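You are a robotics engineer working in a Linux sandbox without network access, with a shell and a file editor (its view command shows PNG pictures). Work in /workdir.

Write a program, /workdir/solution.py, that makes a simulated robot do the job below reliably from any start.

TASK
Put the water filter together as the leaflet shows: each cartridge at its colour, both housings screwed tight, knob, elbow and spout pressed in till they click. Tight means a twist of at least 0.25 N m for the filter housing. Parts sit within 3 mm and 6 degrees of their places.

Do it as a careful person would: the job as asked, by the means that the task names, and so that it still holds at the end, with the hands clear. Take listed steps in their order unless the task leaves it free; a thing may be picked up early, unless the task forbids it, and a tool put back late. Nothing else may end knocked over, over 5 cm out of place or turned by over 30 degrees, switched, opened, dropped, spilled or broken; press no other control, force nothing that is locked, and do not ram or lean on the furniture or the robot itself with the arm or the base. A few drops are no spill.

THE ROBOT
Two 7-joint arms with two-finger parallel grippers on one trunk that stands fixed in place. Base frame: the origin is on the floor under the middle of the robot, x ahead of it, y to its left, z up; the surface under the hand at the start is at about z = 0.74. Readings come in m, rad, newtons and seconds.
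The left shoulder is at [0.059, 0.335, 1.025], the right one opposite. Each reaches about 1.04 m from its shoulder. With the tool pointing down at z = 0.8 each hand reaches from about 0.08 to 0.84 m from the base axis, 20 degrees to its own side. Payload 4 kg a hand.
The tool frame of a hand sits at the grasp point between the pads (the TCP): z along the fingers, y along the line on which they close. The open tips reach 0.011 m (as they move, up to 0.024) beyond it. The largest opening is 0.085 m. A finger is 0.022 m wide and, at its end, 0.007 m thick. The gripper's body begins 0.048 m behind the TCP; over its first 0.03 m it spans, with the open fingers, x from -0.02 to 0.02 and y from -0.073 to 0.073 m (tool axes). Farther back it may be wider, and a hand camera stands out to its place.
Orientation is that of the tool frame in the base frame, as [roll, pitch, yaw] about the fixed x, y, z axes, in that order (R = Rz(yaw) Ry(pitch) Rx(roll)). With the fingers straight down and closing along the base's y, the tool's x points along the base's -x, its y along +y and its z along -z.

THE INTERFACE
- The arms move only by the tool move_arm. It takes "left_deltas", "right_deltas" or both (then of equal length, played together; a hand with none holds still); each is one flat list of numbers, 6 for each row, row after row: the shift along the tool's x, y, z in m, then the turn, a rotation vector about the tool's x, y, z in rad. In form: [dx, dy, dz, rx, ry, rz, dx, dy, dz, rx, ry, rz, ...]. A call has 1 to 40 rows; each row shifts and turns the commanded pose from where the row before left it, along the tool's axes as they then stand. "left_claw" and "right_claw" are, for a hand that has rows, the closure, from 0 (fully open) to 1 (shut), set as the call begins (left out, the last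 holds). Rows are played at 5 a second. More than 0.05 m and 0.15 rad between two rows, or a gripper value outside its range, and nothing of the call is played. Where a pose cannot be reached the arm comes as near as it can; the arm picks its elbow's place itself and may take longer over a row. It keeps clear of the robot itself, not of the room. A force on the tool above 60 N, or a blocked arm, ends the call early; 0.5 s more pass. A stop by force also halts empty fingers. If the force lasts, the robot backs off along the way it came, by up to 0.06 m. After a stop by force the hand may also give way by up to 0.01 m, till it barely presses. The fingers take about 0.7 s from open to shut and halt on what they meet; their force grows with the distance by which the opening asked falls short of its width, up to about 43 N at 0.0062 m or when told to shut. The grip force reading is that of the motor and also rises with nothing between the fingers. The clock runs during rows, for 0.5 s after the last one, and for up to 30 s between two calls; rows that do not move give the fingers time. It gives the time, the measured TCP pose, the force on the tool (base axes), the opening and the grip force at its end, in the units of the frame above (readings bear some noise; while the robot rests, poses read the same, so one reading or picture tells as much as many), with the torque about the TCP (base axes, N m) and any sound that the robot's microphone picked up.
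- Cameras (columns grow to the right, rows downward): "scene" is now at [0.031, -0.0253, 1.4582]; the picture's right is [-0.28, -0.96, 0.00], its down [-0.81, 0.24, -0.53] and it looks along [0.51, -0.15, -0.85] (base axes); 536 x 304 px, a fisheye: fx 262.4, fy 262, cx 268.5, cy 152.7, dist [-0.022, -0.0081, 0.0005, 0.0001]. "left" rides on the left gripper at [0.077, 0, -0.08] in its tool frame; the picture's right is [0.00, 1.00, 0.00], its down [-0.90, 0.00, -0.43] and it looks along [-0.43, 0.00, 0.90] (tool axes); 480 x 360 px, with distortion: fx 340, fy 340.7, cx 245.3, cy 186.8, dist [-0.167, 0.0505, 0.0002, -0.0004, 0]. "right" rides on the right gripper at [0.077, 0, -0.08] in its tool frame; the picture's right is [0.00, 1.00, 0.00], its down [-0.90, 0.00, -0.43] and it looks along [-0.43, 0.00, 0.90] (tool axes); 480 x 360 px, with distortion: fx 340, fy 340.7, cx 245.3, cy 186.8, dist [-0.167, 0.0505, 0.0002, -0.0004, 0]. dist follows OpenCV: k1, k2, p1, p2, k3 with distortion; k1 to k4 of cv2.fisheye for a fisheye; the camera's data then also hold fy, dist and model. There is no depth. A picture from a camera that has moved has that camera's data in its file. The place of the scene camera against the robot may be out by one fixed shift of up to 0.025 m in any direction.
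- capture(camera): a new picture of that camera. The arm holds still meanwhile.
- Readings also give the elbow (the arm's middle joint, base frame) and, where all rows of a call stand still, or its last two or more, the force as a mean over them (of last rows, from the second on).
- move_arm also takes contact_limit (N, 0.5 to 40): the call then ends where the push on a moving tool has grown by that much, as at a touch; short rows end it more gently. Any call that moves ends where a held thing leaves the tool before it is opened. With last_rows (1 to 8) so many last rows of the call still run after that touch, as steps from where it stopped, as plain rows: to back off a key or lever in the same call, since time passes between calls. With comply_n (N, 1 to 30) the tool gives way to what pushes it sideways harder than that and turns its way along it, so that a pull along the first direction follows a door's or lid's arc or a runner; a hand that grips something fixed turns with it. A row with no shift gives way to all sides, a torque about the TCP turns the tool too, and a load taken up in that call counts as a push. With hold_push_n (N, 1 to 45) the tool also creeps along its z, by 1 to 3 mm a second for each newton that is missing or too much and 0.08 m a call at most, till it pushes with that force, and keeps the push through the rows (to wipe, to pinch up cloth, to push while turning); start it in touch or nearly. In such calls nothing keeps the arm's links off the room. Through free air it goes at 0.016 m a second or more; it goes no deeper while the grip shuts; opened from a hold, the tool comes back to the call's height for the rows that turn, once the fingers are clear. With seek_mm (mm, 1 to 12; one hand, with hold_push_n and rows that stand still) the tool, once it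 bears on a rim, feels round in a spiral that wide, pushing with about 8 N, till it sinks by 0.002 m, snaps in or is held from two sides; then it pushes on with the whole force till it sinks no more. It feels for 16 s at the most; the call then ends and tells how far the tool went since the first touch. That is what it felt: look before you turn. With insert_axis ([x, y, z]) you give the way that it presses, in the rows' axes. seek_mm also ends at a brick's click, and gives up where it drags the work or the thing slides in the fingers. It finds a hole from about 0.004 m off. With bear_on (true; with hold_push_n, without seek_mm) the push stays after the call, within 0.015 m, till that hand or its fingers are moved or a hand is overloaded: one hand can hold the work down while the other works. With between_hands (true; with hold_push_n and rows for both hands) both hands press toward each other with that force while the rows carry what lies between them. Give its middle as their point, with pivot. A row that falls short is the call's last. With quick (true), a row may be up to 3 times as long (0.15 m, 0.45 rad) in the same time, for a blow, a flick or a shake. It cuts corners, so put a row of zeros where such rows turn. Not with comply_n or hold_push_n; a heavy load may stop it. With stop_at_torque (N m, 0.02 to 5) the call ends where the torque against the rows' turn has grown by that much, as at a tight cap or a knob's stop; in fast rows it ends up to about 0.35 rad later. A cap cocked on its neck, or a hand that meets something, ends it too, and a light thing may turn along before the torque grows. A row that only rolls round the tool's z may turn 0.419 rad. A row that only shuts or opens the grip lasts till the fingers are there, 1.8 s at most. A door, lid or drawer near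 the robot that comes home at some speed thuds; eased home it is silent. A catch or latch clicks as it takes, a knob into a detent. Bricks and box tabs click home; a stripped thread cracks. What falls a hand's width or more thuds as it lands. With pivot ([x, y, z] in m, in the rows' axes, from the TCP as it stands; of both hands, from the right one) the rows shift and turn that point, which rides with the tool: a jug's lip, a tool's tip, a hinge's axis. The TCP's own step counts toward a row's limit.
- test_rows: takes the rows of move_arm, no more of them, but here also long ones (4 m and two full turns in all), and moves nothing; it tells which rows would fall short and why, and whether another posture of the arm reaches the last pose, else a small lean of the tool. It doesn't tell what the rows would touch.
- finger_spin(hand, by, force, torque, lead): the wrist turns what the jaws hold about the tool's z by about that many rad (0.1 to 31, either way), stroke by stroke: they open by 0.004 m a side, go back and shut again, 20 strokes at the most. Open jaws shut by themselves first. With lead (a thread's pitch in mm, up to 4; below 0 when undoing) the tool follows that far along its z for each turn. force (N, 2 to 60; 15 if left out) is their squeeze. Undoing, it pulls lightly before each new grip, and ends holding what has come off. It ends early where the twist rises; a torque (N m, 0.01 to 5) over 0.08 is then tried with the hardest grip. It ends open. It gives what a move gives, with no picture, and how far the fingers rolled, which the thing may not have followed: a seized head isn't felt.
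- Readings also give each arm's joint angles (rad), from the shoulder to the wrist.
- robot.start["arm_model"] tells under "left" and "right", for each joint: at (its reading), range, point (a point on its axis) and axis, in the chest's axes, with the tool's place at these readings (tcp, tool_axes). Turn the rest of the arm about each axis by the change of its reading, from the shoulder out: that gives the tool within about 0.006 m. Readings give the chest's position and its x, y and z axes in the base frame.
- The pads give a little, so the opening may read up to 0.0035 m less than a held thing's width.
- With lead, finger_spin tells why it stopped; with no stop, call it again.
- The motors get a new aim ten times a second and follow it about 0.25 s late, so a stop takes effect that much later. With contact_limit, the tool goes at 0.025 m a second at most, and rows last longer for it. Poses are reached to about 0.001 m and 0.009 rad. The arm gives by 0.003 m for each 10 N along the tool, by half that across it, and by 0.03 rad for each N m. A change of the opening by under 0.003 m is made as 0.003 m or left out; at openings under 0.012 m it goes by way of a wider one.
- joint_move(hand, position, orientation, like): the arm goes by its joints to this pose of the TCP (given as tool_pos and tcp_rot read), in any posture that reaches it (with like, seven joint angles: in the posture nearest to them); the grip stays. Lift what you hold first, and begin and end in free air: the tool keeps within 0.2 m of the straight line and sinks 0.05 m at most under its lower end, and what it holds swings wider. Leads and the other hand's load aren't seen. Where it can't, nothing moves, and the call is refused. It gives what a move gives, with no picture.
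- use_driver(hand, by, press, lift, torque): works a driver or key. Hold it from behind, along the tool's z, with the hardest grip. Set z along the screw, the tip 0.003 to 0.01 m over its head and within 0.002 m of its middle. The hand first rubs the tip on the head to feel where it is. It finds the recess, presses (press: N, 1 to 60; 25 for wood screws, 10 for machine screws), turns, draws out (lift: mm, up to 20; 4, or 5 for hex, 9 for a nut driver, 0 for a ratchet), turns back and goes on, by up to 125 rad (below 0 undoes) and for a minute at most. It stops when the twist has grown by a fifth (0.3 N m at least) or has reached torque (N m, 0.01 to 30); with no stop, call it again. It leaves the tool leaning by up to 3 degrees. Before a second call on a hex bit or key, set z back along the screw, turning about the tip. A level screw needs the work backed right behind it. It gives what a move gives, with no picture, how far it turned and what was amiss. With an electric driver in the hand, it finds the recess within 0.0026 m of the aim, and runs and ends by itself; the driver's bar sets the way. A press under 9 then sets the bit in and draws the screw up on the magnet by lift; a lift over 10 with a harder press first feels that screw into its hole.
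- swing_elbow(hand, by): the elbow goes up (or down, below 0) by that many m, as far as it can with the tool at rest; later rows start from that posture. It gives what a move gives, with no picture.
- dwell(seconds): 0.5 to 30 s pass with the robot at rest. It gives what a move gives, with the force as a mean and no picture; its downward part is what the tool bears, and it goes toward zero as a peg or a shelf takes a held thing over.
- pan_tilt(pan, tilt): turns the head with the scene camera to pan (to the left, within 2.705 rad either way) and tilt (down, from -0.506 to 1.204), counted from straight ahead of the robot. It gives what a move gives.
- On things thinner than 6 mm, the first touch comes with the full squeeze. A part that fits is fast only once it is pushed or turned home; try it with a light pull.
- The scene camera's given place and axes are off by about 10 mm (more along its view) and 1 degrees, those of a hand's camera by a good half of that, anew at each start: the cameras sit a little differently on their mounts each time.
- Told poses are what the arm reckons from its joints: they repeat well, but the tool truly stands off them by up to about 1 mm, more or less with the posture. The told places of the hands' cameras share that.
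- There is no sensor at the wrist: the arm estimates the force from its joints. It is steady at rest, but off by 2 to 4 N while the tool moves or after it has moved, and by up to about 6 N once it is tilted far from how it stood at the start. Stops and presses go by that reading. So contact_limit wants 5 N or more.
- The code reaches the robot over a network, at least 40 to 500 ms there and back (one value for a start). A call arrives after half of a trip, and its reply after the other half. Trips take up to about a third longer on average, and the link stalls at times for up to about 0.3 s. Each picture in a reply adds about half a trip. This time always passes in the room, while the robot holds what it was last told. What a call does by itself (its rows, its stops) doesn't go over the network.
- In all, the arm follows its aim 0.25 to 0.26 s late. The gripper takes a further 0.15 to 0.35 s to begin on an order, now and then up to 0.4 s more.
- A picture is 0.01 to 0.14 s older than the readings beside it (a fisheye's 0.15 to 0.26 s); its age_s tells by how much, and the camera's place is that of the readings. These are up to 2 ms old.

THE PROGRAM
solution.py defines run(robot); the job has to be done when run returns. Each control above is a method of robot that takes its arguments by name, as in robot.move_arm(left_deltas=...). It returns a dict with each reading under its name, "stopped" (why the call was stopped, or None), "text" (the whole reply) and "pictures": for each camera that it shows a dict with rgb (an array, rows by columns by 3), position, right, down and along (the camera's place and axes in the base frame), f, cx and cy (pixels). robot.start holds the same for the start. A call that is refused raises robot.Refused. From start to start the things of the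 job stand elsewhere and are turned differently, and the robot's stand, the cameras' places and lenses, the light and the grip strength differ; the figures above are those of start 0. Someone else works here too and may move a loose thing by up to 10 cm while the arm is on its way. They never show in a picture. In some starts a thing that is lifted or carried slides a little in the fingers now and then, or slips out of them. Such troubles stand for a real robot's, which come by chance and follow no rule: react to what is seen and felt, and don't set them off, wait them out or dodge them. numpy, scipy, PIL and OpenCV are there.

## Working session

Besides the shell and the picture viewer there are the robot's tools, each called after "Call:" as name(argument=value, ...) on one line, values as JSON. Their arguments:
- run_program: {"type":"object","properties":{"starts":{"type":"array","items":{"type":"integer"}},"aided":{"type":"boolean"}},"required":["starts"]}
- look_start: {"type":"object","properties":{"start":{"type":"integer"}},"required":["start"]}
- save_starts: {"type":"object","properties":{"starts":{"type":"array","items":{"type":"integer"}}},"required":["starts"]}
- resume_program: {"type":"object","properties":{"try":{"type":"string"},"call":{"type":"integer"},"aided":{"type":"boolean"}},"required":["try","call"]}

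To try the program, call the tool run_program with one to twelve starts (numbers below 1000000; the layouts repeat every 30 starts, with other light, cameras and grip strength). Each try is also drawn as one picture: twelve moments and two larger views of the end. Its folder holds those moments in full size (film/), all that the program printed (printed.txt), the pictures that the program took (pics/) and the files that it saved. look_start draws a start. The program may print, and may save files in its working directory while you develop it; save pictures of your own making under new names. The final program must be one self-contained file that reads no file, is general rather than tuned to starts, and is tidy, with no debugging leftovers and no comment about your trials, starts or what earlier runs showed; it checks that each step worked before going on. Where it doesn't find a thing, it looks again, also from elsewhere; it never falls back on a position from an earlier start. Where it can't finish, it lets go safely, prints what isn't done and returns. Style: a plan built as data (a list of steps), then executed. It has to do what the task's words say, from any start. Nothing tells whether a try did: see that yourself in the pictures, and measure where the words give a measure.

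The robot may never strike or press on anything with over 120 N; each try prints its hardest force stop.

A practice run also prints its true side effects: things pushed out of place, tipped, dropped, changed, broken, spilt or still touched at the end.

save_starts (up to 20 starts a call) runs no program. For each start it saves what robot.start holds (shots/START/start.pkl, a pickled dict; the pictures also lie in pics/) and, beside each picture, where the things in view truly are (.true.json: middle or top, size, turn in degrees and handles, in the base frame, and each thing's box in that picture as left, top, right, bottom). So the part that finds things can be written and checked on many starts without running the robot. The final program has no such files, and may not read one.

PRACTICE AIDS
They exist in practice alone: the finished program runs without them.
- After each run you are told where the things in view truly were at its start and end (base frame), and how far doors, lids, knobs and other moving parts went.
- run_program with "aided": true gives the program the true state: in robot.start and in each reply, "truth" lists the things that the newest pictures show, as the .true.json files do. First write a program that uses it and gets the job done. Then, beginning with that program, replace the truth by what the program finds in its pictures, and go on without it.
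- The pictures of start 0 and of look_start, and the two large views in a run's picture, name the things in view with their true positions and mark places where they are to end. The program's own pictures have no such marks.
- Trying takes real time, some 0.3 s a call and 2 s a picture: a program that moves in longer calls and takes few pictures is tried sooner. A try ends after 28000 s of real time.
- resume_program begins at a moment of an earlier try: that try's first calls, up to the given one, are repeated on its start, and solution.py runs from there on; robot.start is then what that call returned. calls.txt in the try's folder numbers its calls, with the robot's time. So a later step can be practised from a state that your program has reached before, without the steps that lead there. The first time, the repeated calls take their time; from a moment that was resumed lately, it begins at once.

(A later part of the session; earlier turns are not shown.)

```bash
cd /workdir; cat src/55_search* src/57_scene* src/70_lookout* src/80_plan*
```

```text
# ---------------------------------------------------------------- finding things in pictures

class Evidence:
    """Some views, without the parts of them that the hands and known things take up."""

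    def __init__(self, views, known):
        self.views = views
        self.covered = [view.fingers | view.cover(known) if known else view.fingers for view in views]

    def probe(self, centres, points_from, colours, radii, slack, unseen=0.25):
        """How well the points round each centre have their colours, from 0 to 1, in the views that show them."""
        total = count = None
        for view, covered in zip(self.views, self.covered):
            rows = np.flatnonzero(view.camera.inside(view.project(centres), -60 if unseen < 0.4 else -2000))
            points = points_from(view, rows)
            if total is None:
                total, count = (np.full((len(centres), points.shape[1]), v) for v in (unseen, 1.0))
            pixels = view.project(points)
            x, y = np.moveaxis(np.clip(np.rint(pixels), 0, np.array(covered.shape[::-1]) - 1).astype(int), -1, 0)
            scale = view.camera.focal[0] / np.linalg.norm(centres[rows] - view.eye, axis=1)[:, None]
            lack = (0.8 * radii * scale - view.maps[colours, y, x]) / ((0.6 * radii + slack) * scale + 1)
            shown = view.camera.inside(pixels) & ~covered[y, x]
            total[rows] += shown * np.clip(1 - lack, 0, 1)
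            count[rows] += shown
        return total / count

    def agreement(self, kind, T, slack, borders=True):
        """How well each pose of a thing agrees with the pictures, from 0 to 1."""
        centres, colours = place(T, kind.heart), kind.probes[:, 4].astype(int)
        fits = self.probe(centres, lambda view, rows: apply(T[rows], kind.probes[:, :3]), colours, kind.probes[:, 3],
                          slack, 0.45 if kind.flat else 0.25)
        score = np.mean([fits[:, colours == c].mean(axis=1) for c in set(colours)], axis=0)
        if not (borders and kind.drawn):
            return score
        back = inverse(T)
        sharp = self.probe(centres, lambda view, rows: apply(T[rows], kind.shape.contour(place(back[rows], view.eye))),
                           BORDER, 0.0, slack / 2)
        return np.sqrt(score * sharp.mean(axis=1))


def distinct(points, score, gap, most):
    """The numbers of the best scored points that keep a gap between them."""
    order, out = np.argsort(-score)[:3000], []
    while len(order) and len(out) < most:
        out.append(order[0])
        order = order[np.linalg.norm(points[order] - points[order[0]], axis=1) > gap]
    return np.array(out)


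def any_turns(count, chance):
    return about(2, chance.uniform(-np.pi, np.pi, count))


def guesses(kind, evidence, low, high, chance, count=4000):
    """Poses that put some part of a thing where the pictures show its colour, so many for each of its colours."""
    out = []
    for colour in np.unique(kind.probes[:, 4]).astype(int):
        probes = kind.probes[kind.probes[:, 4] == colour]
        spots = chance.uniform(low, high, (int(np.clip(np.prod(high - low) / 0.008 ** 3, 20000, 100000)), 3))
        fit = evidence.probe(spots, lambda view, rows: spots[rows, None], colour, probes[:, 3].mean(), 0.004)[:, 0]
        best = distinct(spots, fit, 0.006, 200)
        odds = np.exp(10 * fit[best])
        spots = spots[chance.choice(best, count, p=odds / odds.sum())]
        lean = np.zeros(count) if kind.flat else chance.choice([0, 1, 1, 1, *chance.uniform(0, 2, 4)], count)
        R = any_turns(count, chance) @ about(0, lean * np.pi / 2) @ any_turns(count, chance)
        out.append(pose(R, spots - (R @ probes[chance.integers(len(probes), size=count), :3, None])[..., 0]))
    return np.concatenate(out)


def clearance(kind, T, ground):
    """How far a thing hovers over the ground at each pose; below zero where it sinks in."""
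    return (ground.distance(apply(T, kind.bearing[:, :3]), 0.035) - kind.bearing[:, 3]).min(axis=-1)


def search(kind, evidence, T, ground, chance, most=5, slack=0.0015):
    """Breeds guessed poses into the few that agree best with the pictures and rest on the ground; flat things, beside it."""
    size = np.linalg.norm(kind.probes[:, :3] - kind.heart, axis=1).max() + 0.005

    def rated(T, loose):
        gap = clearance(kind, T, ground) if ground else 0.0
        return evidence.agreement(kind, T, loose) - 15 * np.maximum((-gap if kind.flat else np.abs(gap)) - loose, 0)

    if kind.flat:
        T[:, 2, 3] = TABLE_HEIGHT
    T = T[np.argsort(-evidence.agreement(kind, T, 0.008, False))[:1500]]
    score = rated(T, 0.008)
    for step, keep in zip(np.geomspace(0.008, 0.0008, 18), np.geomspace(80, most, 18).astype(int)):
        marks = np.c_[place(T, kind.heart), 0.015 * T[:, :3, 2], (0 if kind.round else 0.015) * T[:, :3, 0]]
        T = np.repeat(T[distinct(marks, score, 0.01, keep)][:, None], 200 // keep + 3, axis=1)
        change = chance.normal(size=T.shape[:2] + (6,)) * step * chance.uniform(0.2, 1.2, T.shape[:2] + (1,))
        change *= (chance.random(change.shape) < 0.6) * ([1, 1, 0, 0, 0, 1] if kind.flat else 1)
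        change[:, -1, 3:] *= 1 if kind.flat else 2 * size / step
        change[:, 0] = 0
        R = rotation(change[..., 3:] / size) @ T[..., :3, :3]
        T = pose(R, place(T, kind.heart) + change[..., :3] - R @ kind.heart)
        score = rated(T.reshape(-1, 4, 4), max(step, slack)).reshape(T.shape[:2])
        T, score = T[np.arange(len(T)), score.argmax(axis=1)], score.max(axis=1)
    order = np.argsort(-score)
    return T[order], score[order]


ADRIFT, RESTING = (0.004, 0.004, 0.004, 0.15, 0.15, 0.15), (0.004, 0.004, 0.0002, 0.002, 0.002, 0.15)
SLIDING, HELD = (0.002, 0.002, 1e-6, 1e-6, 1e-6, 0.01), (0.003, 0.0015, 0.003, 0.04, 0.1, 0.06)
LYING, STANDING = (0.002, 0.002, 0.0008, 0.04, 0.04, 0.06), (0.002, 0.002, 0.0008, 0.004, 0.004, 0.06)
SEATED = 0.002, 0.002, 0.003, 0.03, 0.03, 0.15
NEAR, FAR = (5, 4, 3, 2, 2), (12, 9, 6, 4, 3, 2)


class Fit:
    """A pose fitted to the edges in some views; spread tells how far it may shift and turn about the axes.

    Its share is that of the edges which were found in all the views, its latest that in the last view.
    """

    def __init__(self, kind, T, views, others, spread, reaches=NEAR, axes=None):
        self.T, self.share, self.found, self.latest = T, 0.0, 0.0, 0.0
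        pivot = pose(axes, place(T, kind.middle))
        rest, x = inverse(pivot) @ T, np.zeros(6)

        def residuals(x):
            moved = nudged(pivot, x) @ rest
            return np.concatenate([match.residuals(moved) for match in matches])

        for reach in reaches:
            matches = [Match(view, kind.shape, nudged(pivot, x) @ rest, others, reach) for view in views]
            if sum(len(match.sure) for match in matches) < 8:
                return
            x = least_squares(residuals, np.concatenate([match.weights for match in matches]), x, spread, reach / 2)
        hits = np.concatenate([match.sure for match in matches]) * (np.abs(residuals(x)) < 1.2)
        trust = np.concatenate([match.trust for match in matches])
        self.T, self.share, self.found = nudged(pivot, x) @ rest, hits @ trust / trust.sum(), hits.sum()
        last = len(hits) - len(matches[-1].sure)
        self.latest = (hits[last:].sum() + 3 * self.share) / (len(hits) - last + 3)


def follow(kind, T, views, others, spread, chance, axes=None):
    """The best of the fits from a pose and from those poses round it that agree best with the views."""
    pivot = pose(axes, place(T, kind.middle))
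    guess = nudged(pivot, chance.normal(size=(1500, 6)) * spread) @ inverse(pivot) @ T
    score = Evidence(views, []).agreement(kind, guess, 0.0015)
    starts = [(T, FAR)] + [(t, NEAR) for t in (T, *guess[np.argsort(-score)[:2]])]
    return max((Fit(kind, t, views, others, spread, reaches, axes) for t, reaches in starts),
               key=lambda fit: fit.share - 0.025 * np.linalg.norm(difference(pivot, fit.T @ inverse(T) @ pivot) / spread))


def calibrate(views, base, board, reaches):
    """Fits the cameras' mounts, the base and the board to the edges of these two."""
    cameras = list({id(view.camera): view.camera for view in views}.values())
    x = np.r_[np.zeros(6), np.ravel([difference(np.eye(4), camera.correction) for camera in cameras])]
    spread = np.r_[np.tile([0.02, 0.02, 0.05], 2), np.tile([0.006] * 3 + [0.01] * 3, len(cameras))]

    def poses(x):
        mounts = {id(camera): nudged(np.eye(4), step) for camera, step in zip(cameras, x[6:].reshape(-1, 6))}
        return nudged(base, [*x[:2], 0, 0, 0, x[2]]), nudged(board, [*x[3:5], 0, 0, 0, x[5]]), mounts

    def residuals(x):
        *things, mounts = poses(x)
        return np.concatenate([match.residuals(things[k], match.view.told @ mounts[id(match.view.camera)])
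                               for k, match in matches])

    for reach in reaches:
        at_base, at_board, _ = poses(x)
        matches = [(0, Match(view, BASE.shape, at_base, BOARD.shape.at(at_board), reach)) for view in views]
        matches += [(1, Match(view, BOARD.shape, at_board, BASE.shape.at(at_base), reach)) for view in views]
        x = least_squares(residuals, np.concatenate([match.weights for _, match in matches]), x, spread, reach / 2)
        for camera in cameras:
            camera.correction = poses(x)[2][id(camera)]
    found = np.concatenate([match.sure for _, match in matches]) * (np.abs(residuals(x)) < 1.0)
    return *poses(x)[:2], found.mean()


# ---------------------------------------------------------------- what is known of the scene

class Body:
    """One thing, with its pose once it has been found."""

    def __init__(self, kind):
        self.kind, self.T, self.fast = kind, None, False
        self.last_seen = self.rest = None
        self.hunted = False

    @property
    def middle(self):
        return place(self.T, self.kind.middle)

    def lose(self):
        if self.T is not None:
            self.T, self.last_seen, self.hunted = None, self.middle, False

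    def solids(self):
        return [] if self.T is None else self.kind.shape.at(self.T)


def best_views(views, point, most=6):
    return sorted((view for view in views if view.shows(point)), key=lambda view: np.linalg.norm(view.eye - point))[:most]


class Scene:
    """The things on the table, and how they are found in views."""

    def __init__(self, chance):
        self.chance = chance
        self.base, self.board, self.leaflet, self.tray = map(Body, (copy(BASE), BOARD, LEAFLET, TRAY))
        self.parts = [Body(kind) for kind in (RESIN, SPOUT, SEAL, SEAL, PLEATED, HOUSING, HOUSING, KNOB, ELBOW,
                                              CENTRER, CENTRER)]

    def solids(self, *without):
        table = block((250, -1500, -200), (1500, 1500, 0), TABLE, 0, pose(p=TABLE_HEIGHT * UP))
        bodies = [self.base, self.board, self.leaflet, self.tray] + self.parts
        return table + [item for body in bodies if body not in without for item in body.solids()]

    def join(self, part, seat):
        """Makes a part one with the base."""
        self.parts.remove(part)
        self.base.kind.shape = Solids(self.base.kind.shape.items + part.kind.shape.at(seat))

    def on_base(self, part):
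        return np.all(np.abs(place(inverse(self.base.T), part.middle) - mm(0, 0, 140)) < mm(135, 50, 100))

    def move_base(self, T):
        """Puts the base at this pose, with what lies on it."""
        for part in [part for part in self.parts if part.T is not None and self.on_base(part)]:
            part.T = T @ inverse(self.base.T) @ part.T
        self.base.T = T

    def find_base(self, views):
        """Searches the views for the base, round where it was."""
        guess = nudged(self.base.T, self.chance.normal(size=(6000, 6)) * mm(60, 60, 0, 0, 0, 300))
        guess = pose(frame(UP, guess[:, :3, 0]), guess[:, :3, 3])
        fit = max((Fit(self.base.kind, T, views, self.solids(self.base, self.tray), np.multiply(SLIDING, 5), (9, 6, 4, 3, 2))
                   for T in search(BASE, Evidence(views, []), guess, None, self.chance)[0]), key=lambda fit: fit.share)
        if fit.share > 0.45:
            self.move_base(fit.T)
        return fit.share > 0.45

    def track_base(self, views, point):
        """Follows the base, which may slide on its board; a point of it matters most.

        The arms reckon their places a little differently, so the base is put where the first view has it, and the
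        other views are set right by what they show of it. Returns the views that show it.
        """
        base, others, shown = self.base, self.solids(self.base, self.tray), []
        level = pose(frame(UP, base.T[:3, 0]), np.r_[base.T[:2, 3], TABLE_HEIGHT])
        for view in views:
            fit = follow(base.kind, level, [view], others, SLIDING, self.chance)
            if fit.share < 0.6:
                wider = follow(base.kind, level, [view], others, np.multiply(SLIDING, 5), self.chance)
                fit = wider if wider.share > fit.share + 0.1 else fit
            if fit.share > (0.45 if fit.found > 150 else 0.65) and fit.found > 20:
                T = self.anchor(view, fit.T, point)
                if shown:
                    view.told = base.T @ inverse(T) @ view.told
                else:
                    self.move_base(T)
                shown.append(view)
        return shown

    def anchor(self, view, T, point):
        """The base's pose that best fits what a view shows of it round this point."""
        items, piece = self.base.kind.shape.items, copy(self.base.kind)
        gaps = np.array([Solids([item]).distance(point[None], 1.0)[0] for item in items])
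        for radius in gaps.min() + mm(80, 35):
            piece.shape, piece.middle = Solids(compress(items, gaps < radius)), point
            others = self.solids(self.base, self.tray) + list(compress(self.base.kind.shape.at(T), gaps >= radius))
            fit = Fit(piece, T, [view], others, (0.001,) * 3 + (0.002,) * 3, (3, 2, 2))
            T = fit.T if fit.found > 20 else T
        return T

    def track(self, part, views, spread, axes=None, elsewhere=()):
        """Follows a part that is expected within spread of where it was, or elsewhere; tells how well it fits, if at all."""
        others = self.solids(part, self.tray)
        fit = max((follow(part.kind, T, views, others, spread, self.chance, axes) for T in (part.T, *elsewhere)),
                  key=lambda fit: fit.share)
        if fit.share < 0.5:
            wider = follow(part.kind, part.T, views, others, np.multiply(spread, 3), self.chance, axes)
            fit = wider if wider.share > fit.share + 0.1 else fit
        if fit.share < 0.3 or fit.latest < 0.2:
            return 0.0
        part.T = fit.T
        return fit.share

    def find_station(self, views):
        """Finds the base and the board under it, and with them the errors of the cameras' mounts."""
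        evidence = Evidence(views, [])
< truncated lines 285-313 >
...    for t in T]
        self.tray.T = max(fits, key=lambda fit: fit.found * (clearance(TRAY, fit.T, self.keep_out()) > 0)).T
        self.tray.score = score[0]

    def resting(self, kind, low, high, ground):
        """Poses of a part that lies or stands anywhere in a region; one with a stem stands only in a stand or a port."""
        x, y = np.meshgrid(*(np.arange(a, b, 0.006) for a, b in zip(low[:2], high[:2])))
        eye = (low + high) / 2 + 30 * UP
        rays = unit(np.c_[x.ravel(), y.ravel(), np.full(x.size, TABLE_HEIGHT)] - eye)
        spots = eye + rays * ground.cast(eye, rays)[0].clip(0, 31)[:, None]
        R = any_turns(len(spots), self.chance) @ about(0, self.chance.choice([-0.5, 0.5], len(spots)) * np.pi)
        lying = pose(R, spots + kind.shape.size[:, 0].max() * UP - R @ kind.middle)
        if kind.stem:
            spots = np.repeat(np.r_[apply(self.board.T, mm(*((*xy, 14) for xy in STANDS))),
                                    apply(self.base.T, mm((*INLET, 46), (*OUTLET, 46)))], 200, axis=0)
        return np.r_[lying, pose(any_turns(len(spots), self.chance), spots)]

    def fit(self, part, T, views):
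        """Fits a part freely, and then, if it seems to stand upright, standing on what is under it."""
        kind, others = part.kind, self.solids(part, self.tray)
        fit = max((Fit(kind, T, views, others, ADRIFT, reaches) for reaches in (NEAR, FAR)), key=lambda fit: fit.share)
        if kind.stem or abs(fit.T[2, 2]) < 0.97 and kind is not KNOB:
            return fit
        R = frame(np.sign(fit.T[2, 2]) * UP, fit.T[:3, 0])
        T = pose(R, place(fit.T, kind.middle) - R @ kind.middle + 0.006 * UP)
        ground = Solids(others)
        for _ in range(3):
            T = shifted(T, -clearance(kind, T, ground) * UP)
        level = Fit(kind, T, views, others, RESTING, (3, 2, 2))
        return level if level.share > 0.85 * fit.share else fit

    def find_all(self, parts, views):
        """Searches the views for some parts; those that show most clearly come first, and explain what they hide."""
        for least, part in product((0.45, 0.3, 0.2), parts):
            if part.T is None:
                self.find(part, views, least)

    def find(self, part, views, least, near=None):
        """Searches the views for a part, on and round the board or near a point; tells whether it rates at least so well."""
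        kind = part.kind
        corners = apply(self.board.T, mm(*oblong(450, 330, 0))) if near is None else near + mm((130,) * 3, (-130,) * 3)
        low, high = np.r_[corners.min(axis=0)[:2], TABLE_HEIGHT], np.r_[corners.max(axis=0)[:2], TABLE_HEIGHT + 0.11]
        known = [body for body in self.parts + [self.leaflet] if body is not part]
        evidence = Evidence(views, self.base.solids()[1:] + [item for body in known for item in body.solids()])
        ground = Solids(self.solids(part, self.tray))
        guess = np.r_[guesses(kind, evidence, low, high, self.chance), self.resting(kind, low, high, ground)]
        found, score = search(kind, evidence, guess, ground, self.chance)
        best, rating = None, 0.0
        for T in found[score > score[0] - 0.2]:
            showing = best_views(views, place(T, kind.heart))
            turned = nudged(T, (0, 0, 0, np.pi, 0, 0), kind.middle if kind is not HOUSING else kind.heart)
            for fit in (self.fit(part, t, showing) for t in ([T, turned] if kind.round else [T])):
                amiss = max(abs(clearance(kind, fit.T, ground)) - 0.003, 0)
                merit = fit.share * evidence.agreement(kind, fit.T[None], 0.002)[0] - 30 * amiss
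                if merit > rating:
                    best, rating = fit, merit
        part.rating = rating
        if rating > least:
            part.T = best.T
            if kind in (SEAL, CENTRER, KNOB) and part.T[2, 2] < 0:
                part.T = nudged(part.T, (0, 0, 0, np.pi, 0, 0), kind.middle)
        return rating > least


# ---------------------------------------------------------------- going places and looking

LEEWAY = mm((0, 0, 0), (-50, 0, 0), (-100, 0, 0), (0, 50, 0), (0, -50, 0), (0, 0, 40), (-60, 0, 40), (50, 0, 0),
            (-150, 0, 40))
DOME = np.array([distance * np.array([np.cos(up) * np.cos(around), np.cos(up) * np.sin(around), np.sin(up)])
                 for distance, up, around in product((0.21, 0.28), np.radians([25, 40, 55, 72]), np.arange(16) * np.pi / 8)])


class Lookout:
    """The two hands, as they move about over the scene and take pictures of it."""

    def __init__(self, robot):
        readings = dict(robot.start)
        self.robot, self.chance = robot, np.random.default_rng(0)
        self.hands = [Hand(robot, side, readings) for side in ("left", "right")]
        self.scene = Scene(self.chance)
        self.unseen, self.base_lost = [], False

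    def other(self, hand):
        return self.hands[1 - self.hands.index(hand)]

    def fixtures(self, *without):
        return Solids(TRUNK + self.unseen + self.scene.solids(*without))

    def obstacles(self, hand, more=()):
        return Solids(self.fixtures(hand.part).items + self.other(hand).solids() + list(more))

    def keep_above(self, height):
        """Sets the height under which things may stand that have not been found."""
        self.unseen = block((200, -900, 0), (1300, 900, 1000 * height), TABLE, 0) if height else []

    def travel(self, hand, way):
        """Takes a hand to the first of some poses, in a posture from which it can go on through the rest."""
        cost, q, _, _ = hand.postures(np.array([way]))
        q = hand.arm.solve(way[0], q[0, 0]) if np.isfinite(cost[0]) else None
        if q is None:
            raise NoWay(f"the {hand.side} hand does not reach that far")
        known = TRUNK + self.scene.solids(hand.part) + self.other(hand).solids()
        route, hand.refuge = hand.route(q, [Solids(group) for group in (known, self.unseen) if group], self.chance), None
        for q in route:
            hand.swing(q)
        hand.refuge = hand.T

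    def park(self, hand, first=True):
        """Takes a hand out of the way, after the other one if that hems it in."""
        spot = mm(400, 480 * hand.outward, 1130)
        if np.linalg.norm(hand.T[:3, 3] - spot) > 0.02:
            T = pose(frame(-UP, (1, 0, 0)), spot) @ SPINS
            try:
                self.travel(hand, [T[hand.postures(T[:, None])[0].argmin()]])
            except NoWay:
                if not first:
                    raise
                self.park(self.other(hand), False)
                self.park(hand, False)

    def view(self, hand):
        picture = self.robot.capture(camera=hand.side)["pictures"][hand.side]
        return View(hand.camera, picture, hand.T, hand.solids() + self.other(hand).solids())

    def aim_camera(self, hand, target, eyes, costs, keep_clear=()):
        """Takes a hand's camera to the best of some places, facing the target; tells whether there was one."""
        rolls = SPINS[::2]
        T = (pose(frame(target - eyes), eyes)[:, None] @ rolls @ inverse(hand.mount)).reshape(-1, 4, 4)
        cost = hand.rate([T], hand.balls(), self.obstacles(hand, keep_clear), 0.015) + np.repeat(costs, len(rolls))
        wrists = backed(T, hand.arm.hand)[:, :3, 3]
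        apart = hand.outward * (wrists[:, 1] - backed(self.other(hand).T, hand.arm.hand)[1, 3])
        cost += np.where(apart > 0.08, 10 * np.maximum(0.22 - apart, 0), np.inf)
        for _ in range(3):
            best = cost.argmin()
            if not np.isfinite(cost[best]):
                break
            try:
                self.travel(hand, [T[best]])
                return True
            except NoWay:
                cost[np.linalg.norm(wrists - wrists[best], axis=1) < 0.12] = np.inf
        return False

    def tour(self, hand, stops):
        """The views from about these pairs of a target and an eye."""
        return [self.view(hand) for target, eye in stops
                if self.aim_camera(hand, target, eye + LEEWAY, 5 * np.linalg.norm(LEEWAY, axis=1))]

    def watch(self, hand, points, eyes_so_far, keep_clear=(), scale=1.0):
        """Takes a camera to where it sees some points freely, and from another side than the other eyes did."""
        target = np.mean(points, axis=0)
        spots = (np.array(points)[:, None] + 0.015 * np.r_[np.eye(3), -np.eye(3)[:2]]).reshape(-1, 3)
        eyes, things = target + scale * DOME, Solids(self.scene.solids())
        hands = Solids(self.other(hand).solids() + list(keep_clear))
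        costs = 3 * np.linalg.norm(DOME, axis=1) + 0.5 * unit(DOME)[:, 2]
        for k, eye in enumerate(eyes):
            rays, reach = unit(spots - eye), np.linalg.norm(spots - eye, axis=1)
            costs[k] += 3 * np.mean((things.cast(eye, rays)[0] < reach - 0.04) | (hands.cast(eye, rays)[0] < reach))
        for eye in eyes_so_far:
            costs += 1.5 * (unit(DOME) @ unit(eye - target)) ** 2
        return self.aim_camera(hand, target, eyes, costs, keep_clear)

    def wide_views(self, aside=0.0):
        stops = mm(((680, 50, 750), (480, 180, 1170)), ((740, 280, 750), (600, 180, 1150)),
                   ((520, 300, 750), (520, 440, 1170))) + aside * self.chance.normal(size=(3, 2, 3)) * (1, 1, 0)
        return [view for hand in self.hands for view in self.tour(hand, stops * (1, hand.outward, 1))]

    def close_views(self):
        """Views of both ends of the board, and of the base."""
        views, board = [], self.scene.board.T
        for hand in self.hands:
            side, middle = np.array([1, hand.outward, 1]), board[:3, 3]
            far, near = apply(board, mm((230, -130, 10), (230, 80, 10)) * (np.sign(board[1, 0]) * hand.outward, 1, 1))
            stops = [(far, far + mm(-100, 80, 320) * side), (near, near + mm(40, -100, 320) * side)]
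            stops += [(middle + mm(0, 30, 50) * side, middle + eye * side)
                      for eye in mm((0, -80, 270), (-80, 80, 270), (30, 150, 260))]
            views += self.tour(hand, stops)
            self.park(hand)
        return views

    def survey(self):
        """Finds the station, what stands round it and the loose parts."""
        scene = self.scene
        for hand in self.hands:
            if hand.T[2, 3] < 1.06:
                hand.slide(shifted(hand.T, (1.07 - hand.T[2, 3]) * UP))
        self.keep_above(1.012)
        for aside in (0.0, 0.04, 0.08):
            views = self.wide_views(aside)
            if scene.find_station(views) and scene.find_leaflet(views):
                break
        else:
            raise Mishap("the filter's base and its leaflet were not found")
        self.keep_above(0.905)
        views += self.close_views()
        scene.base.T, scene.board.T, _ = calibrate(views, scene.base.T, scene.board.T, (4, 3, 2, 2))
        scene.find_tray(views)
        scene.find_all(scene.parts, views)
        self.keep_above(None)

    def views_round(self, point, count):
        """Views of a point from several sides."""
        views = []
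        for hand in sorted(self.hands, key=lambda hand: -hand.outward * point[1]):
            self.park(self.other(hand))
            while len(views) < count and self.watch(hand, [point], [view.eye for view in views], scale=1.35):
                views.append(self.view(hand))
            if views:
                break
        return views

    def find_base(self):
        """Looks for the base again after it has been moved."""
        self.keep_above(0.93)
        for hand in self.hands:
            self.park(hand)
        views = self.wide_views(0.02)
        self.keep_above(None)
        if not self.scene.find_base(views):
            raise Mishap("the base was not found")
        self.base_lost = False

    def find_lost(self, needed):
        """Looks for the parts whose places are not known: round where each was last seen, and then all over.

        Only for a part of the needed kind is a search that failed made again.
        """
        scene = self.scene
        for part in [part for part in scene.parts if part.T is None and (part.kind is needed or not part.hunted)]:
            part.hunted = True
            self.keep_above(0.86)
            views, near = [], part.last_seen
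            if near is not None:
                near, part.last_seen = np.r_[near[:2], TABLE_HEIGHT + 0.03], None
                views = self.views_round(near, 3)
            if not (views and scene.find(part, views, 0.3, near)):
                for hand in self.hands:
                    self.park(hand)
                scene.find_all([other for other in scene.parts if other.T is None], views + self.wide_views(0.03) + self.close_views())
            self.keep_above(None)
        if all(part.T is None for part in scene.parts if part.kind is needed):
            raise Mishap(f"the {needed.name} was not found")


# ---------------------------------------------------------------- the plan

# A seat is given in the base's frame (mm). A fastened part counts as home only after its click or its twist.
Step = namedtuple("Step", "title kind seat finish fastened", defaults=(None, False))
WHITE_BOSS, ORANGE_BOSS = BOSSES["pleated"], BOSSES["resin"]
PLAN = [
    Step("sealing ring round the white boss", SEAL, (*WHITE_BOSS, DECK), Job.slip_down),
    Step("sealing ring round the orange boss", SEAL, (*ORANGE_BOSS, DECK), Job.slip_down),
    Step("pleated cartridge on the white boss", PLEATED, (*WHITE_BOSS, 58)),
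    Step("resin cartridge on the orange boss", RESIN, (*ORANGE_BOSS, 58)),
    Step("centring ring on the pleated cartridge", CENTRER, (*WHITE_BOSS, 140), Job.press_level),
    Step("centring ring on the resin cartridge", CENTRER, (*ORANGE_BOSS, 140), Job.press_level),
    Step("housing screwed over the pleated cartridge", HOUSING, (*WHITE_BOSS, 48), Job.screw_tight, True),
    Step("housing screwed over the resin cartridge", HOUSING, (*ORANGE_BOSS, 48), Job.screw_tight, True),
    Step("knob clicked onto the valve", KNOB, (*VALVE, 50), Job.click_in, True),
    Step("elbow clicked into the blue port", ELBOW, (*INLET, 46), Job.click_in, True),
    Step("spout clicked into the chrome port", SPOUT, (*OUTLET, 46), None, True),
]
ATTEMPTS = 10


def persist(job, title, action, attempts):
    """Tries an action, which is told the attempt's number, till it passes its own checks."""
    for attempt in range(attempts):
        try:
            job.recover()
            action(attempt)
            return True
        except (Mishap, job.robot.Refused, ValueError, IndexError) as trouble:
            print(f"{title}: {trouble}")
    return False


def run(robot):
    job, to_do = Job(robot), list(PLAN)
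    if persist(job, "survey", lambda attempt: job.survey(), 2):
        while to_do and persist(job, to_do[0].title, lambda attempt: job.advance(to_do[0], attempt % 3 == 2), ATTEMPTS):
            print("done:", to_do.pop(0).title)
    persist(job, "hands clear", lambda attempt: job.withdraw(), 3)
    for step in to_do:
        print("not done:", step.title)
```

```bash
cd /workdir; cat src/35_kinds* src/30_things* src/10_geometry*; cat dev/dry2.py dev/ed.py
```

```text
# ---------------------------------------------------------------- the things (mm, z = 0 at each one's foot)

class Kind:
    """The shape of a thing, and the coloured balls that it is looked for by.

    A round thing looks the same however it is turned about its own z; a flat one can only stand upright.
    """

    def __init__(self, name, solids, tints=(), marks=None, round=True, flat=False, stem=0):
        self.name, self.shape, self.round, self.flat = name, Solids(solids), round, flat
        self.balls = self.shape.balls(0.04 if flat else 0.007)
        centres, extent = self.shape.T[:, :3, 3], self.shape.extent
        self.middle = ((centres - extent).min(axis=0) + (centres + extent).max(axis=0)) / 2
        probes = Solids(marks).balls(0.022 if flat else 0.012) if marks else self.balls[np.isin(self.balls[:, 4], tints)]
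        self.probes = probes if flat else probes[spread_out(probes[:, :3], 18)]
        self.heart = self.probes[:, :3].mean(axis=0)
        self.stem = stem / 1000
        self.balls = np.r_[self.balls, self.shape.rims()]
        self.bearing = self.balls[self.balls[:, 2] > self.stem]
        self.drawn = self.shape.edges[~self.shape.box].any()


def lines(points, radius, colour):
    return [item for a, b in zip(points, points[1:]) for item in rod(a, b, radius, colour)]


def oblong(x, y, z):
    return [(x, y, z), (-x, y, z), (-x, -y, z), (x, -y, z), (x, y, z)]


def fence(x, y, low, high, thickness, colour, edges):
    """Four walls round an oblong."""
    return [item for side in (-1, 1) for corner in ((x - thickness, -y, low), (-x, y - thickness, low))
            for item in block(np.multiply(corner, (side, side, 1)), (side * x, side * y, high), colour, edges)]


TABLE_HEIGHT = 0.74
BOSSES = {"pleated": (-45, 12), "resin": (45, 12)}
STANDS = (190, -115), (185, -35)
INLET, OUTLET, VALVE = (-105, 12), (105, 20), (105, -28)
DECK, BOARD_TOP = 44, 12

BASE = Kind("filter base",
            block((-125, -50, BOARD_TOP), (125, 50, DECK), WHITE, 0)
            + block((19, -43, DECK - 14), (71, -25, DECK + 0.2), ORANGE)
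            + [item for x, y in BOSSES.values() for item in post(x, y, DECK, 56, 21, DARK)
               + post(x, y, 56, 76, 4.75, DARK, edges=LIMBS)]
            + post(*INLET, DECK, 60, 10.8, BLUE) + post(*OUTLET, DECK, 60, 11, STEEL)
            + post(*VALVE, DECK, 50, 9, STEEL) + post(*VALVE, 50, 63, 3.5, STEEL, edges=LIMBS),
            marks=[item for x, y in BOSSES.values() for item in post(x, y, 28, 68, 18, DARK)]
            + post(*INLET, 43, 61, 8, BLUE) + rod((22, -34, DECK), (68, -34, DECK), 3, ORANGE)
            + lines([(-45, -34, DECK), (-105, -30, DECK)], 6, WHITE), round=False, flat=True)
BOARD = Kind("parts board",
             block((-300, -160, 0), (300, 120, 11), WOOD, 0) + block((-300, -160, 11), (300, 120, 11.5), MAT)
             + [block((x - 13.3, y - 13.3, 11), (x + 13.3, y + 13.3, 28), WOOD)[0] for x, y in STANDS]
             + [block((x - 28.4, -115.8, 11), (x + 28.4, -104.2, 19), WOOD)[0] for x in (-255, -170)], (WOOD,),
             round=False, flat=True)
LEAFLET_FACE = pose(about(0, -np.pi / 6))
LEAFLET = Kind("leaflet", block((-211, 0, 0), (211, 55, 305), WHITE, 0, LEAFLET_FACE)
               + block((-211, 110, 0), (211, 197, 200), WHITE, 0),
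               marks=Solids(lines([(-201, 0, 276), (-201, 0, 12), (201, 0, 12), (201, 0, 276)], 0.3, BLACK)
                            + lines([(-121, 0, 276), (-121, 0, 12)], 0.3, BLACK)
                            + lines([(-40, 0, 276), (-40, 0, 12)], 0.3, BLACK)
                            + lines([(-201, 0, 144), (80, 0, 144), (80, 0, 12)], 0.3, BLACK)
                            + lines([(-140, 0, 130), (-132, 0, 130), (-136, 0, 136)], 3, BLUE)
                            + lines([(-5, 0, 65), (37, 0, 63)], 2, BLUE)
                            + lines([(146, 0, 55), (160, 0, 55)], 2, ORANGE)).at(LEAFLET_FACE), round=False, flat=True)
TRAY = Kind("tray", block((-107, -142, 0), (107, 142, 4), WOOD, 0) + fence(109, 144, 0, 28, 8, WOOD, 0)
            + fence(115, 150, 28, 29.5, 10, WOOD, RIMS)
            + block((-85, -110, 0), (85, 110, 55), CLOTH, 0) + post(0, 0, 55, 115, 75, CLOTH, edges=0),
            marks=lines(oblong(105, 135, 28), 1, WOOD) + lines(oblong(126, 161, 28), 1, TABLE)
            + lines(oblong(15, 15, 50), 10, CLOTH), round=False, flat=True)
SEAL = Kind("sealing ring", post(0, 0, 0, 4, 25.75, RED, bore=21.6), (RED,))
PLEATED = Kind("pleated cartridge",
               post(0, 0, 5, 77, 16.7, PLEATS, edges=LIMBS) + post(0, 0, 0, 5, 17, GREY) + post(0, 0, 77, 82, 17, GREY)
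               + post(0, 0, 82, 92, 4.7, GREY),
               marks=post(0, 0, 5, 70, 12, PLEATS) + post(0, 0, 76, 84, 14, WHITE) + post(0, 0, 84, 92, 4, WHITE))
RESIN = Kind("resin cartridge", post(0, 0, 0, 82, 16.7, ORANGE) + post(0, 0, 82, 92, 4.6, ORANGE), (ORANGE,))
CENTRER = Kind("centring ring", post(0, 0, 0, 7, 20.9, DARK, bore=5), (DARK,))
HOUSING = Kind("filter housing",
               post(0, 0, 0, 23.5, 26.3, BLUE, bore=22) + post(0, 0, 23.5, 111, 24.4, GLASS), (BLUE,))
KNOB = Kind("valve knob", post(0, 0, 0, 18, 12.4, BLUE), (BLUE,))
ELBOW = Kind("inlet elbow",
             post(0, 0, 0, 14, 4.6, BLUE) + post(0, 0, 14, 28.5, 8.6, BLUE) + post(0, 0, 28.5, 42.5, 7.3, BLUE)
             + rod((0, 0, 36.8), (-24.5, 0, 36.8), 4.7, BLUE), (BLUE,), round=False, stem=14)
SPOUT = Kind("swan neck spout",
             post(0, 0, 0, 14, 4.6, STEEL) + post(0, 0, 14, 30, 8.7, STEEL)
             + post(0, 0, 30, 99.5, 3.8, STEEL, edges=LIMBS) + post(48, 0, 88.5, 99.5, 3.8, STEEL)
             + bend((24, 0, 99.5), (-1, 0, 0), (0, 0, 1), 24, (np.arange(8) + 0.5) * np.pi / 8, 7.6, STEEL),
             (STEEL,), round=False, stem=14)



# ---------------------------------------------------------------- the gripper

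FULL_OPENING, HAND_CAMERA = 0.0852, (77, 0, -80)


def fingertip(width):
    """How far the tips reach beyond the TCP at this opening."""
    return np.sqrt(0.0575 ** 2 - (width / 2 - 0.0057) ** 2) - 0.0328


def pads(width):
    inner, tip, out = 500 * width, 1000 * fingertip(width), []
    for side in (-1, 1):
        a, b = side * inner, side * (inner + 6.5)
        out += block((-11, a, tip - 37.4), (11, b, tip - 5.7), BLACK)
        out += block((-5.3, a, tip - 11.4), (5.3, b, tip), BLACK)
        out += [item for x in (-5.3, 5.3) for item in rod((x, a, tip - 5.7), (x, b, tip - 5.7), 5.7, BLACK)]
    return out


def hand_body(width):
    """All of the hand behind its pads: the fingers' links, the palm, the cameras and the wrist."""
    inner, tip = 500 * width, 1000 * fingertip(width)
    swing = 0.8 * (1 - width / FULL_OPENING)
    knuckle = 30.6 + 31.7 * np.cos(swing - 0.12), -83.5 + 31.7 * np.sin(swing - 0.12)
    out = []
    for side in (-1, 1):
        out += block((-7.5, side * (inner + 3), tip - 42), (7.5, side * (inner + 13), tip - 6), BLACK, 0)
        out += rod((0, side * (inner + 8), tip - 41), (0, side * (inner + 31), tip - 52), 9, BLACK, edges=0)
        out += rod((0, side * (inner + 24), tip - 44), (0, side * knuckle[0], knuckle[1] - 8), 9, BLACK, edges=0)
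        for x in (-13, 13):
            out += rod((x, side * (inner + 7.5), tip - 38), (x, side * 13.2, -77.5), 7, BLACK, edges=0)
    out += block((-20, -42, -105), (20, 42, -62), BLACK, 0) + post(0, 0, -190, -78, 42, BLACK, edges=0)
    out += post(0, 0, -355, -125, 48, BLACK, edges=0) + block((30, -48, -172), (82, 48, -140), BLACK, 0)
    out += block((-55, -20, -130), (-33, 20, -92), BLACK, 0) + rod((35, 0, -125), (78, 0, -102), 9, BLACK, edges=0)
    return out + block((-14, -21, -34), (14, 21, -3), BLACK, 0, pose(about(1, -0.445), mm(*HAND_CAMERA)))


def pad_balls(width):
    return mm(*((x, side * (500 * width + 3.3), 1000 * fingertip(width) - back, 3.3, 1000 * BLACK)
                for side, x, back in product((-1, 1), (-6.7, 0, 6.7), (3.3, 10, 17, 25, 33))))


def hand_balls(width):
    return np.r_[pad_balls(width), Solids(hand_body(width)).balls()]


def hand_solids(T, width):
    return Solids(pads(width) + hand_body(width)).at(T)

# ---------------------------------------------------------------- geometry

UP = np.array([0.0, 0.0, 1.0])


def unit(v):
    v = np.asarray(v, float)
    return v / np.maximum(np.linalg.norm(v, axis=-1, keepdims=True), 1e-12)


def rotation(vec):
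    """Rotation matrices of rotation vectors, of any leading shape."""
    vec = np.asarray(vec, float)
    return Rotation.from_rotvec(vec.reshape(-1, 3)).as_matrix().reshape(vec.shape[:-1] + (3, 3))


def about(axis, angle):
    """Rotations about one axis, given as 0, 1 or 2."""
    return rotation(np.asarray(angle, float)[..., None] * np.eye(3)[axis])


def pose(R=None, p=(0.0, 0.0, 0.0)):
    R = np.eye(3) if R is None else np.asarray(R, float)
    p = np.asarray(p, float)
    T = np.zeros(np.broadcast_shapes(R.shape[:-2], p.shape[:-1]) + (4, 4))
    T[..., :3, :3], T[..., :3, 3], T[..., 3, 3] = R, p, 1.0
    return T


def inverse(T):
    R = np.swapaxes(T[..., :3, :3], -1, -2)
    return pose(R, -(R @ T[..., :3, 3:])[..., 0])


def apply(T, points):
    """Points (n, 3) carried by a pose or by a stack of poses."""
    return np.asarray(points, float) @ np.swapaxes(T[..., :3, :3], -1, -2) + T[..., None, :3, 3]


def place(T, point):
    return T[..., :3, :3] @ np.asarray(point, float) + T[..., :3, 3]


def shifted(T, shift):
    """The pose moved along the base's axes."""
    return pose(T[..., :3, :3], T[..., :3, 3] + shift)


def backed(T, distance):
    """The pose drawn back along its own z."""
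    return shifted(T, -distance * T[..., :3, 2])


def nudged(T, step, centre=(0.0, 0.0, 0.0)):
    """The pose after a shift and a turn (six numbers, own axes) about its own point centre."""
    step = np.asarray(step, float)
    R = rotation(step[..., 3:])
    return T @ pose(R, step[..., :3] + centre - R @ np.asarray(centre, float))


def difference(A, B, centre=(0.0, 0.0, 0.0)):
    """The step that nudges pose A to pose B."""
    D = inverse(A) @ B
    return np.r_[place(D, centre) - centre, Rotation.from_matrix(D[:3, :3]).as_rotvec()]


def frame(z, x=None):
    """Axes with this z, and with x as near to the given one as may be."""
    z = unit(z)
    x = np.eye(3)[np.argmin(np.abs(z), axis=-1)] if x is None else np.asarray(x, float)
    x = unit(x - z * np.sum(x * z, axis=-1, keepdims=True))
    return np.stack([x, np.cross(z, x), np.broadcast_to(z, x.shape)], axis=-1)


def angle_between(a, b):
    return np.arccos(np.clip(np.sum(unit(a) * unit(b), axis=-1), -1.0, 1.0))


def wrapped(angle):
    return (angle + np.pi) % (2 * np.pi) - np.pi


def spread_out(points, most):
    """The numbers of so many points that lie far from each other."""
    out, gaps = [], np.linalg.norm(points - points.mean(axis=0), axis=1)
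    while len(out) < min(most, len(points)):
        out.append(gaps.argmax())
        gaps = np.minimum(gaps if len(out) > 1 else np.inf, np.linalg.norm(points - points[out[-1]], axis=1))
    return out


def mm(*values):
    return np.array(values, float) / 1000.0


"""Dry run of the job with stubbed perception."""
import sys, os, pickle, numpy as np
sys.path.insert(0,'/workdir/dev')
from mock import Mock
def one(st):
    os.makedirs(f'/tmp/dry_start{st}',exist_ok=True); os.chdir(f'/tmp/dry_start{st}')
    g={}; exec(compile(open('/workdir/solution.py').read(),'/workdir/solution.py','exec'),g)
    f=pickle.load(open(f'/workdir/data/fit{st%30}.pkl','rb')); S=g['Scene']; left=list(f['parts'])
    def station(s,v): s.base.T,s.board.T=f['B'],f['D']; return True
    def leaflet(s,v): s.leaflet.T=f['L']; return True
    def tray(s,v): s.tray.T=f['Y']
    def find(s,p,v,least,near=None):
        for i,(n,T) in enumerate(left):
            if n==p.kind.name: p.T=T; del left[i]; return True
    S.find_station,S.find_leaflet,S.find_tray,S.find=station,leaflet,tray,find
    g['calibrate']=lambda v,a,b,r:(a,b,1)
    S.track_base=lambda s,v,p:list(v); S.anchor=lambda s,v,p:None
    def track(s,part,views,spread,axes=None,elsewhere=()):
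        n=part.kind.name
        if elsewhere and (n!='filter housing' or part.fast) and (n!='sealing ring' or 'slip_down' in seen):
            part.T=elsewhere[0]
            if n=='centring ring' and 'press_level' not in seen: part.T=g['shifted'](part.T,[0,0,.003])
            if n=='inlet elbow' and 'swivel' not in seen: part.T=g['nudged'](part.T,[0,0,.004,0,0,.1])
        return 1.0
    S.track=track; seen=set()
    H=g['Hand']; shut=H.shut
    def sh(h,w,*a): m.aim=w; shut(h,w,*a); m.aim=0
    H.shut=sh
    class M(Mock):
        aim=0; strokes=0
        def close(s,h,w): return max(w,s.aim)
        def move_arm(s,**k):
            r=Mock.move_arm(s,**k); fr=sys._getframe(); names=[]
            while fr: names.append(fr.f_code.co_name); fr=fr.f_back
            seen.update(names)
            if 'push' in names and ('click_in' in names or g['SPY']['job'].scene.parts.__len__()==1): r['heard']='snap'
            if 'stop_at_torque' in k:
                s.strokes+=1
                if s.strokes%3==0: r['left_ft_torque']=r['right_ft_torque']=[0,0,-.7]; r['stopped']='twist'
            return r
    m=M(g,st); g['run'](m); print(st,'t',round(m.t),'calls',m.calls,flush=True)
if __name__=='__main__':
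    from multiprocessing import Pool
    Pool(2,maxtasksperchild=1).map(one,list(map(int,sys.argv[1:])),1)
def sub(f, a, b, n=1):
    import glob
    f = glob.glob(f'/workdir/src/{f}*')[0] if f[0].isdigit() else f
    s = open(f).read(); assert s.count(a) >= 1, (f, a); open(f, 'w').write(s.replace(a, b, n))
def between(f, a, b, new):
    import glob
    f = glob.glob(f'/workdir/src/{f}*')[0] if f[0].isdigit() else f
    s = open(f).read(); i = s.index(a); j = s.index(b, i) if b else len(s); open(f, 'w').write(s[:i] + new + s[j:])
```

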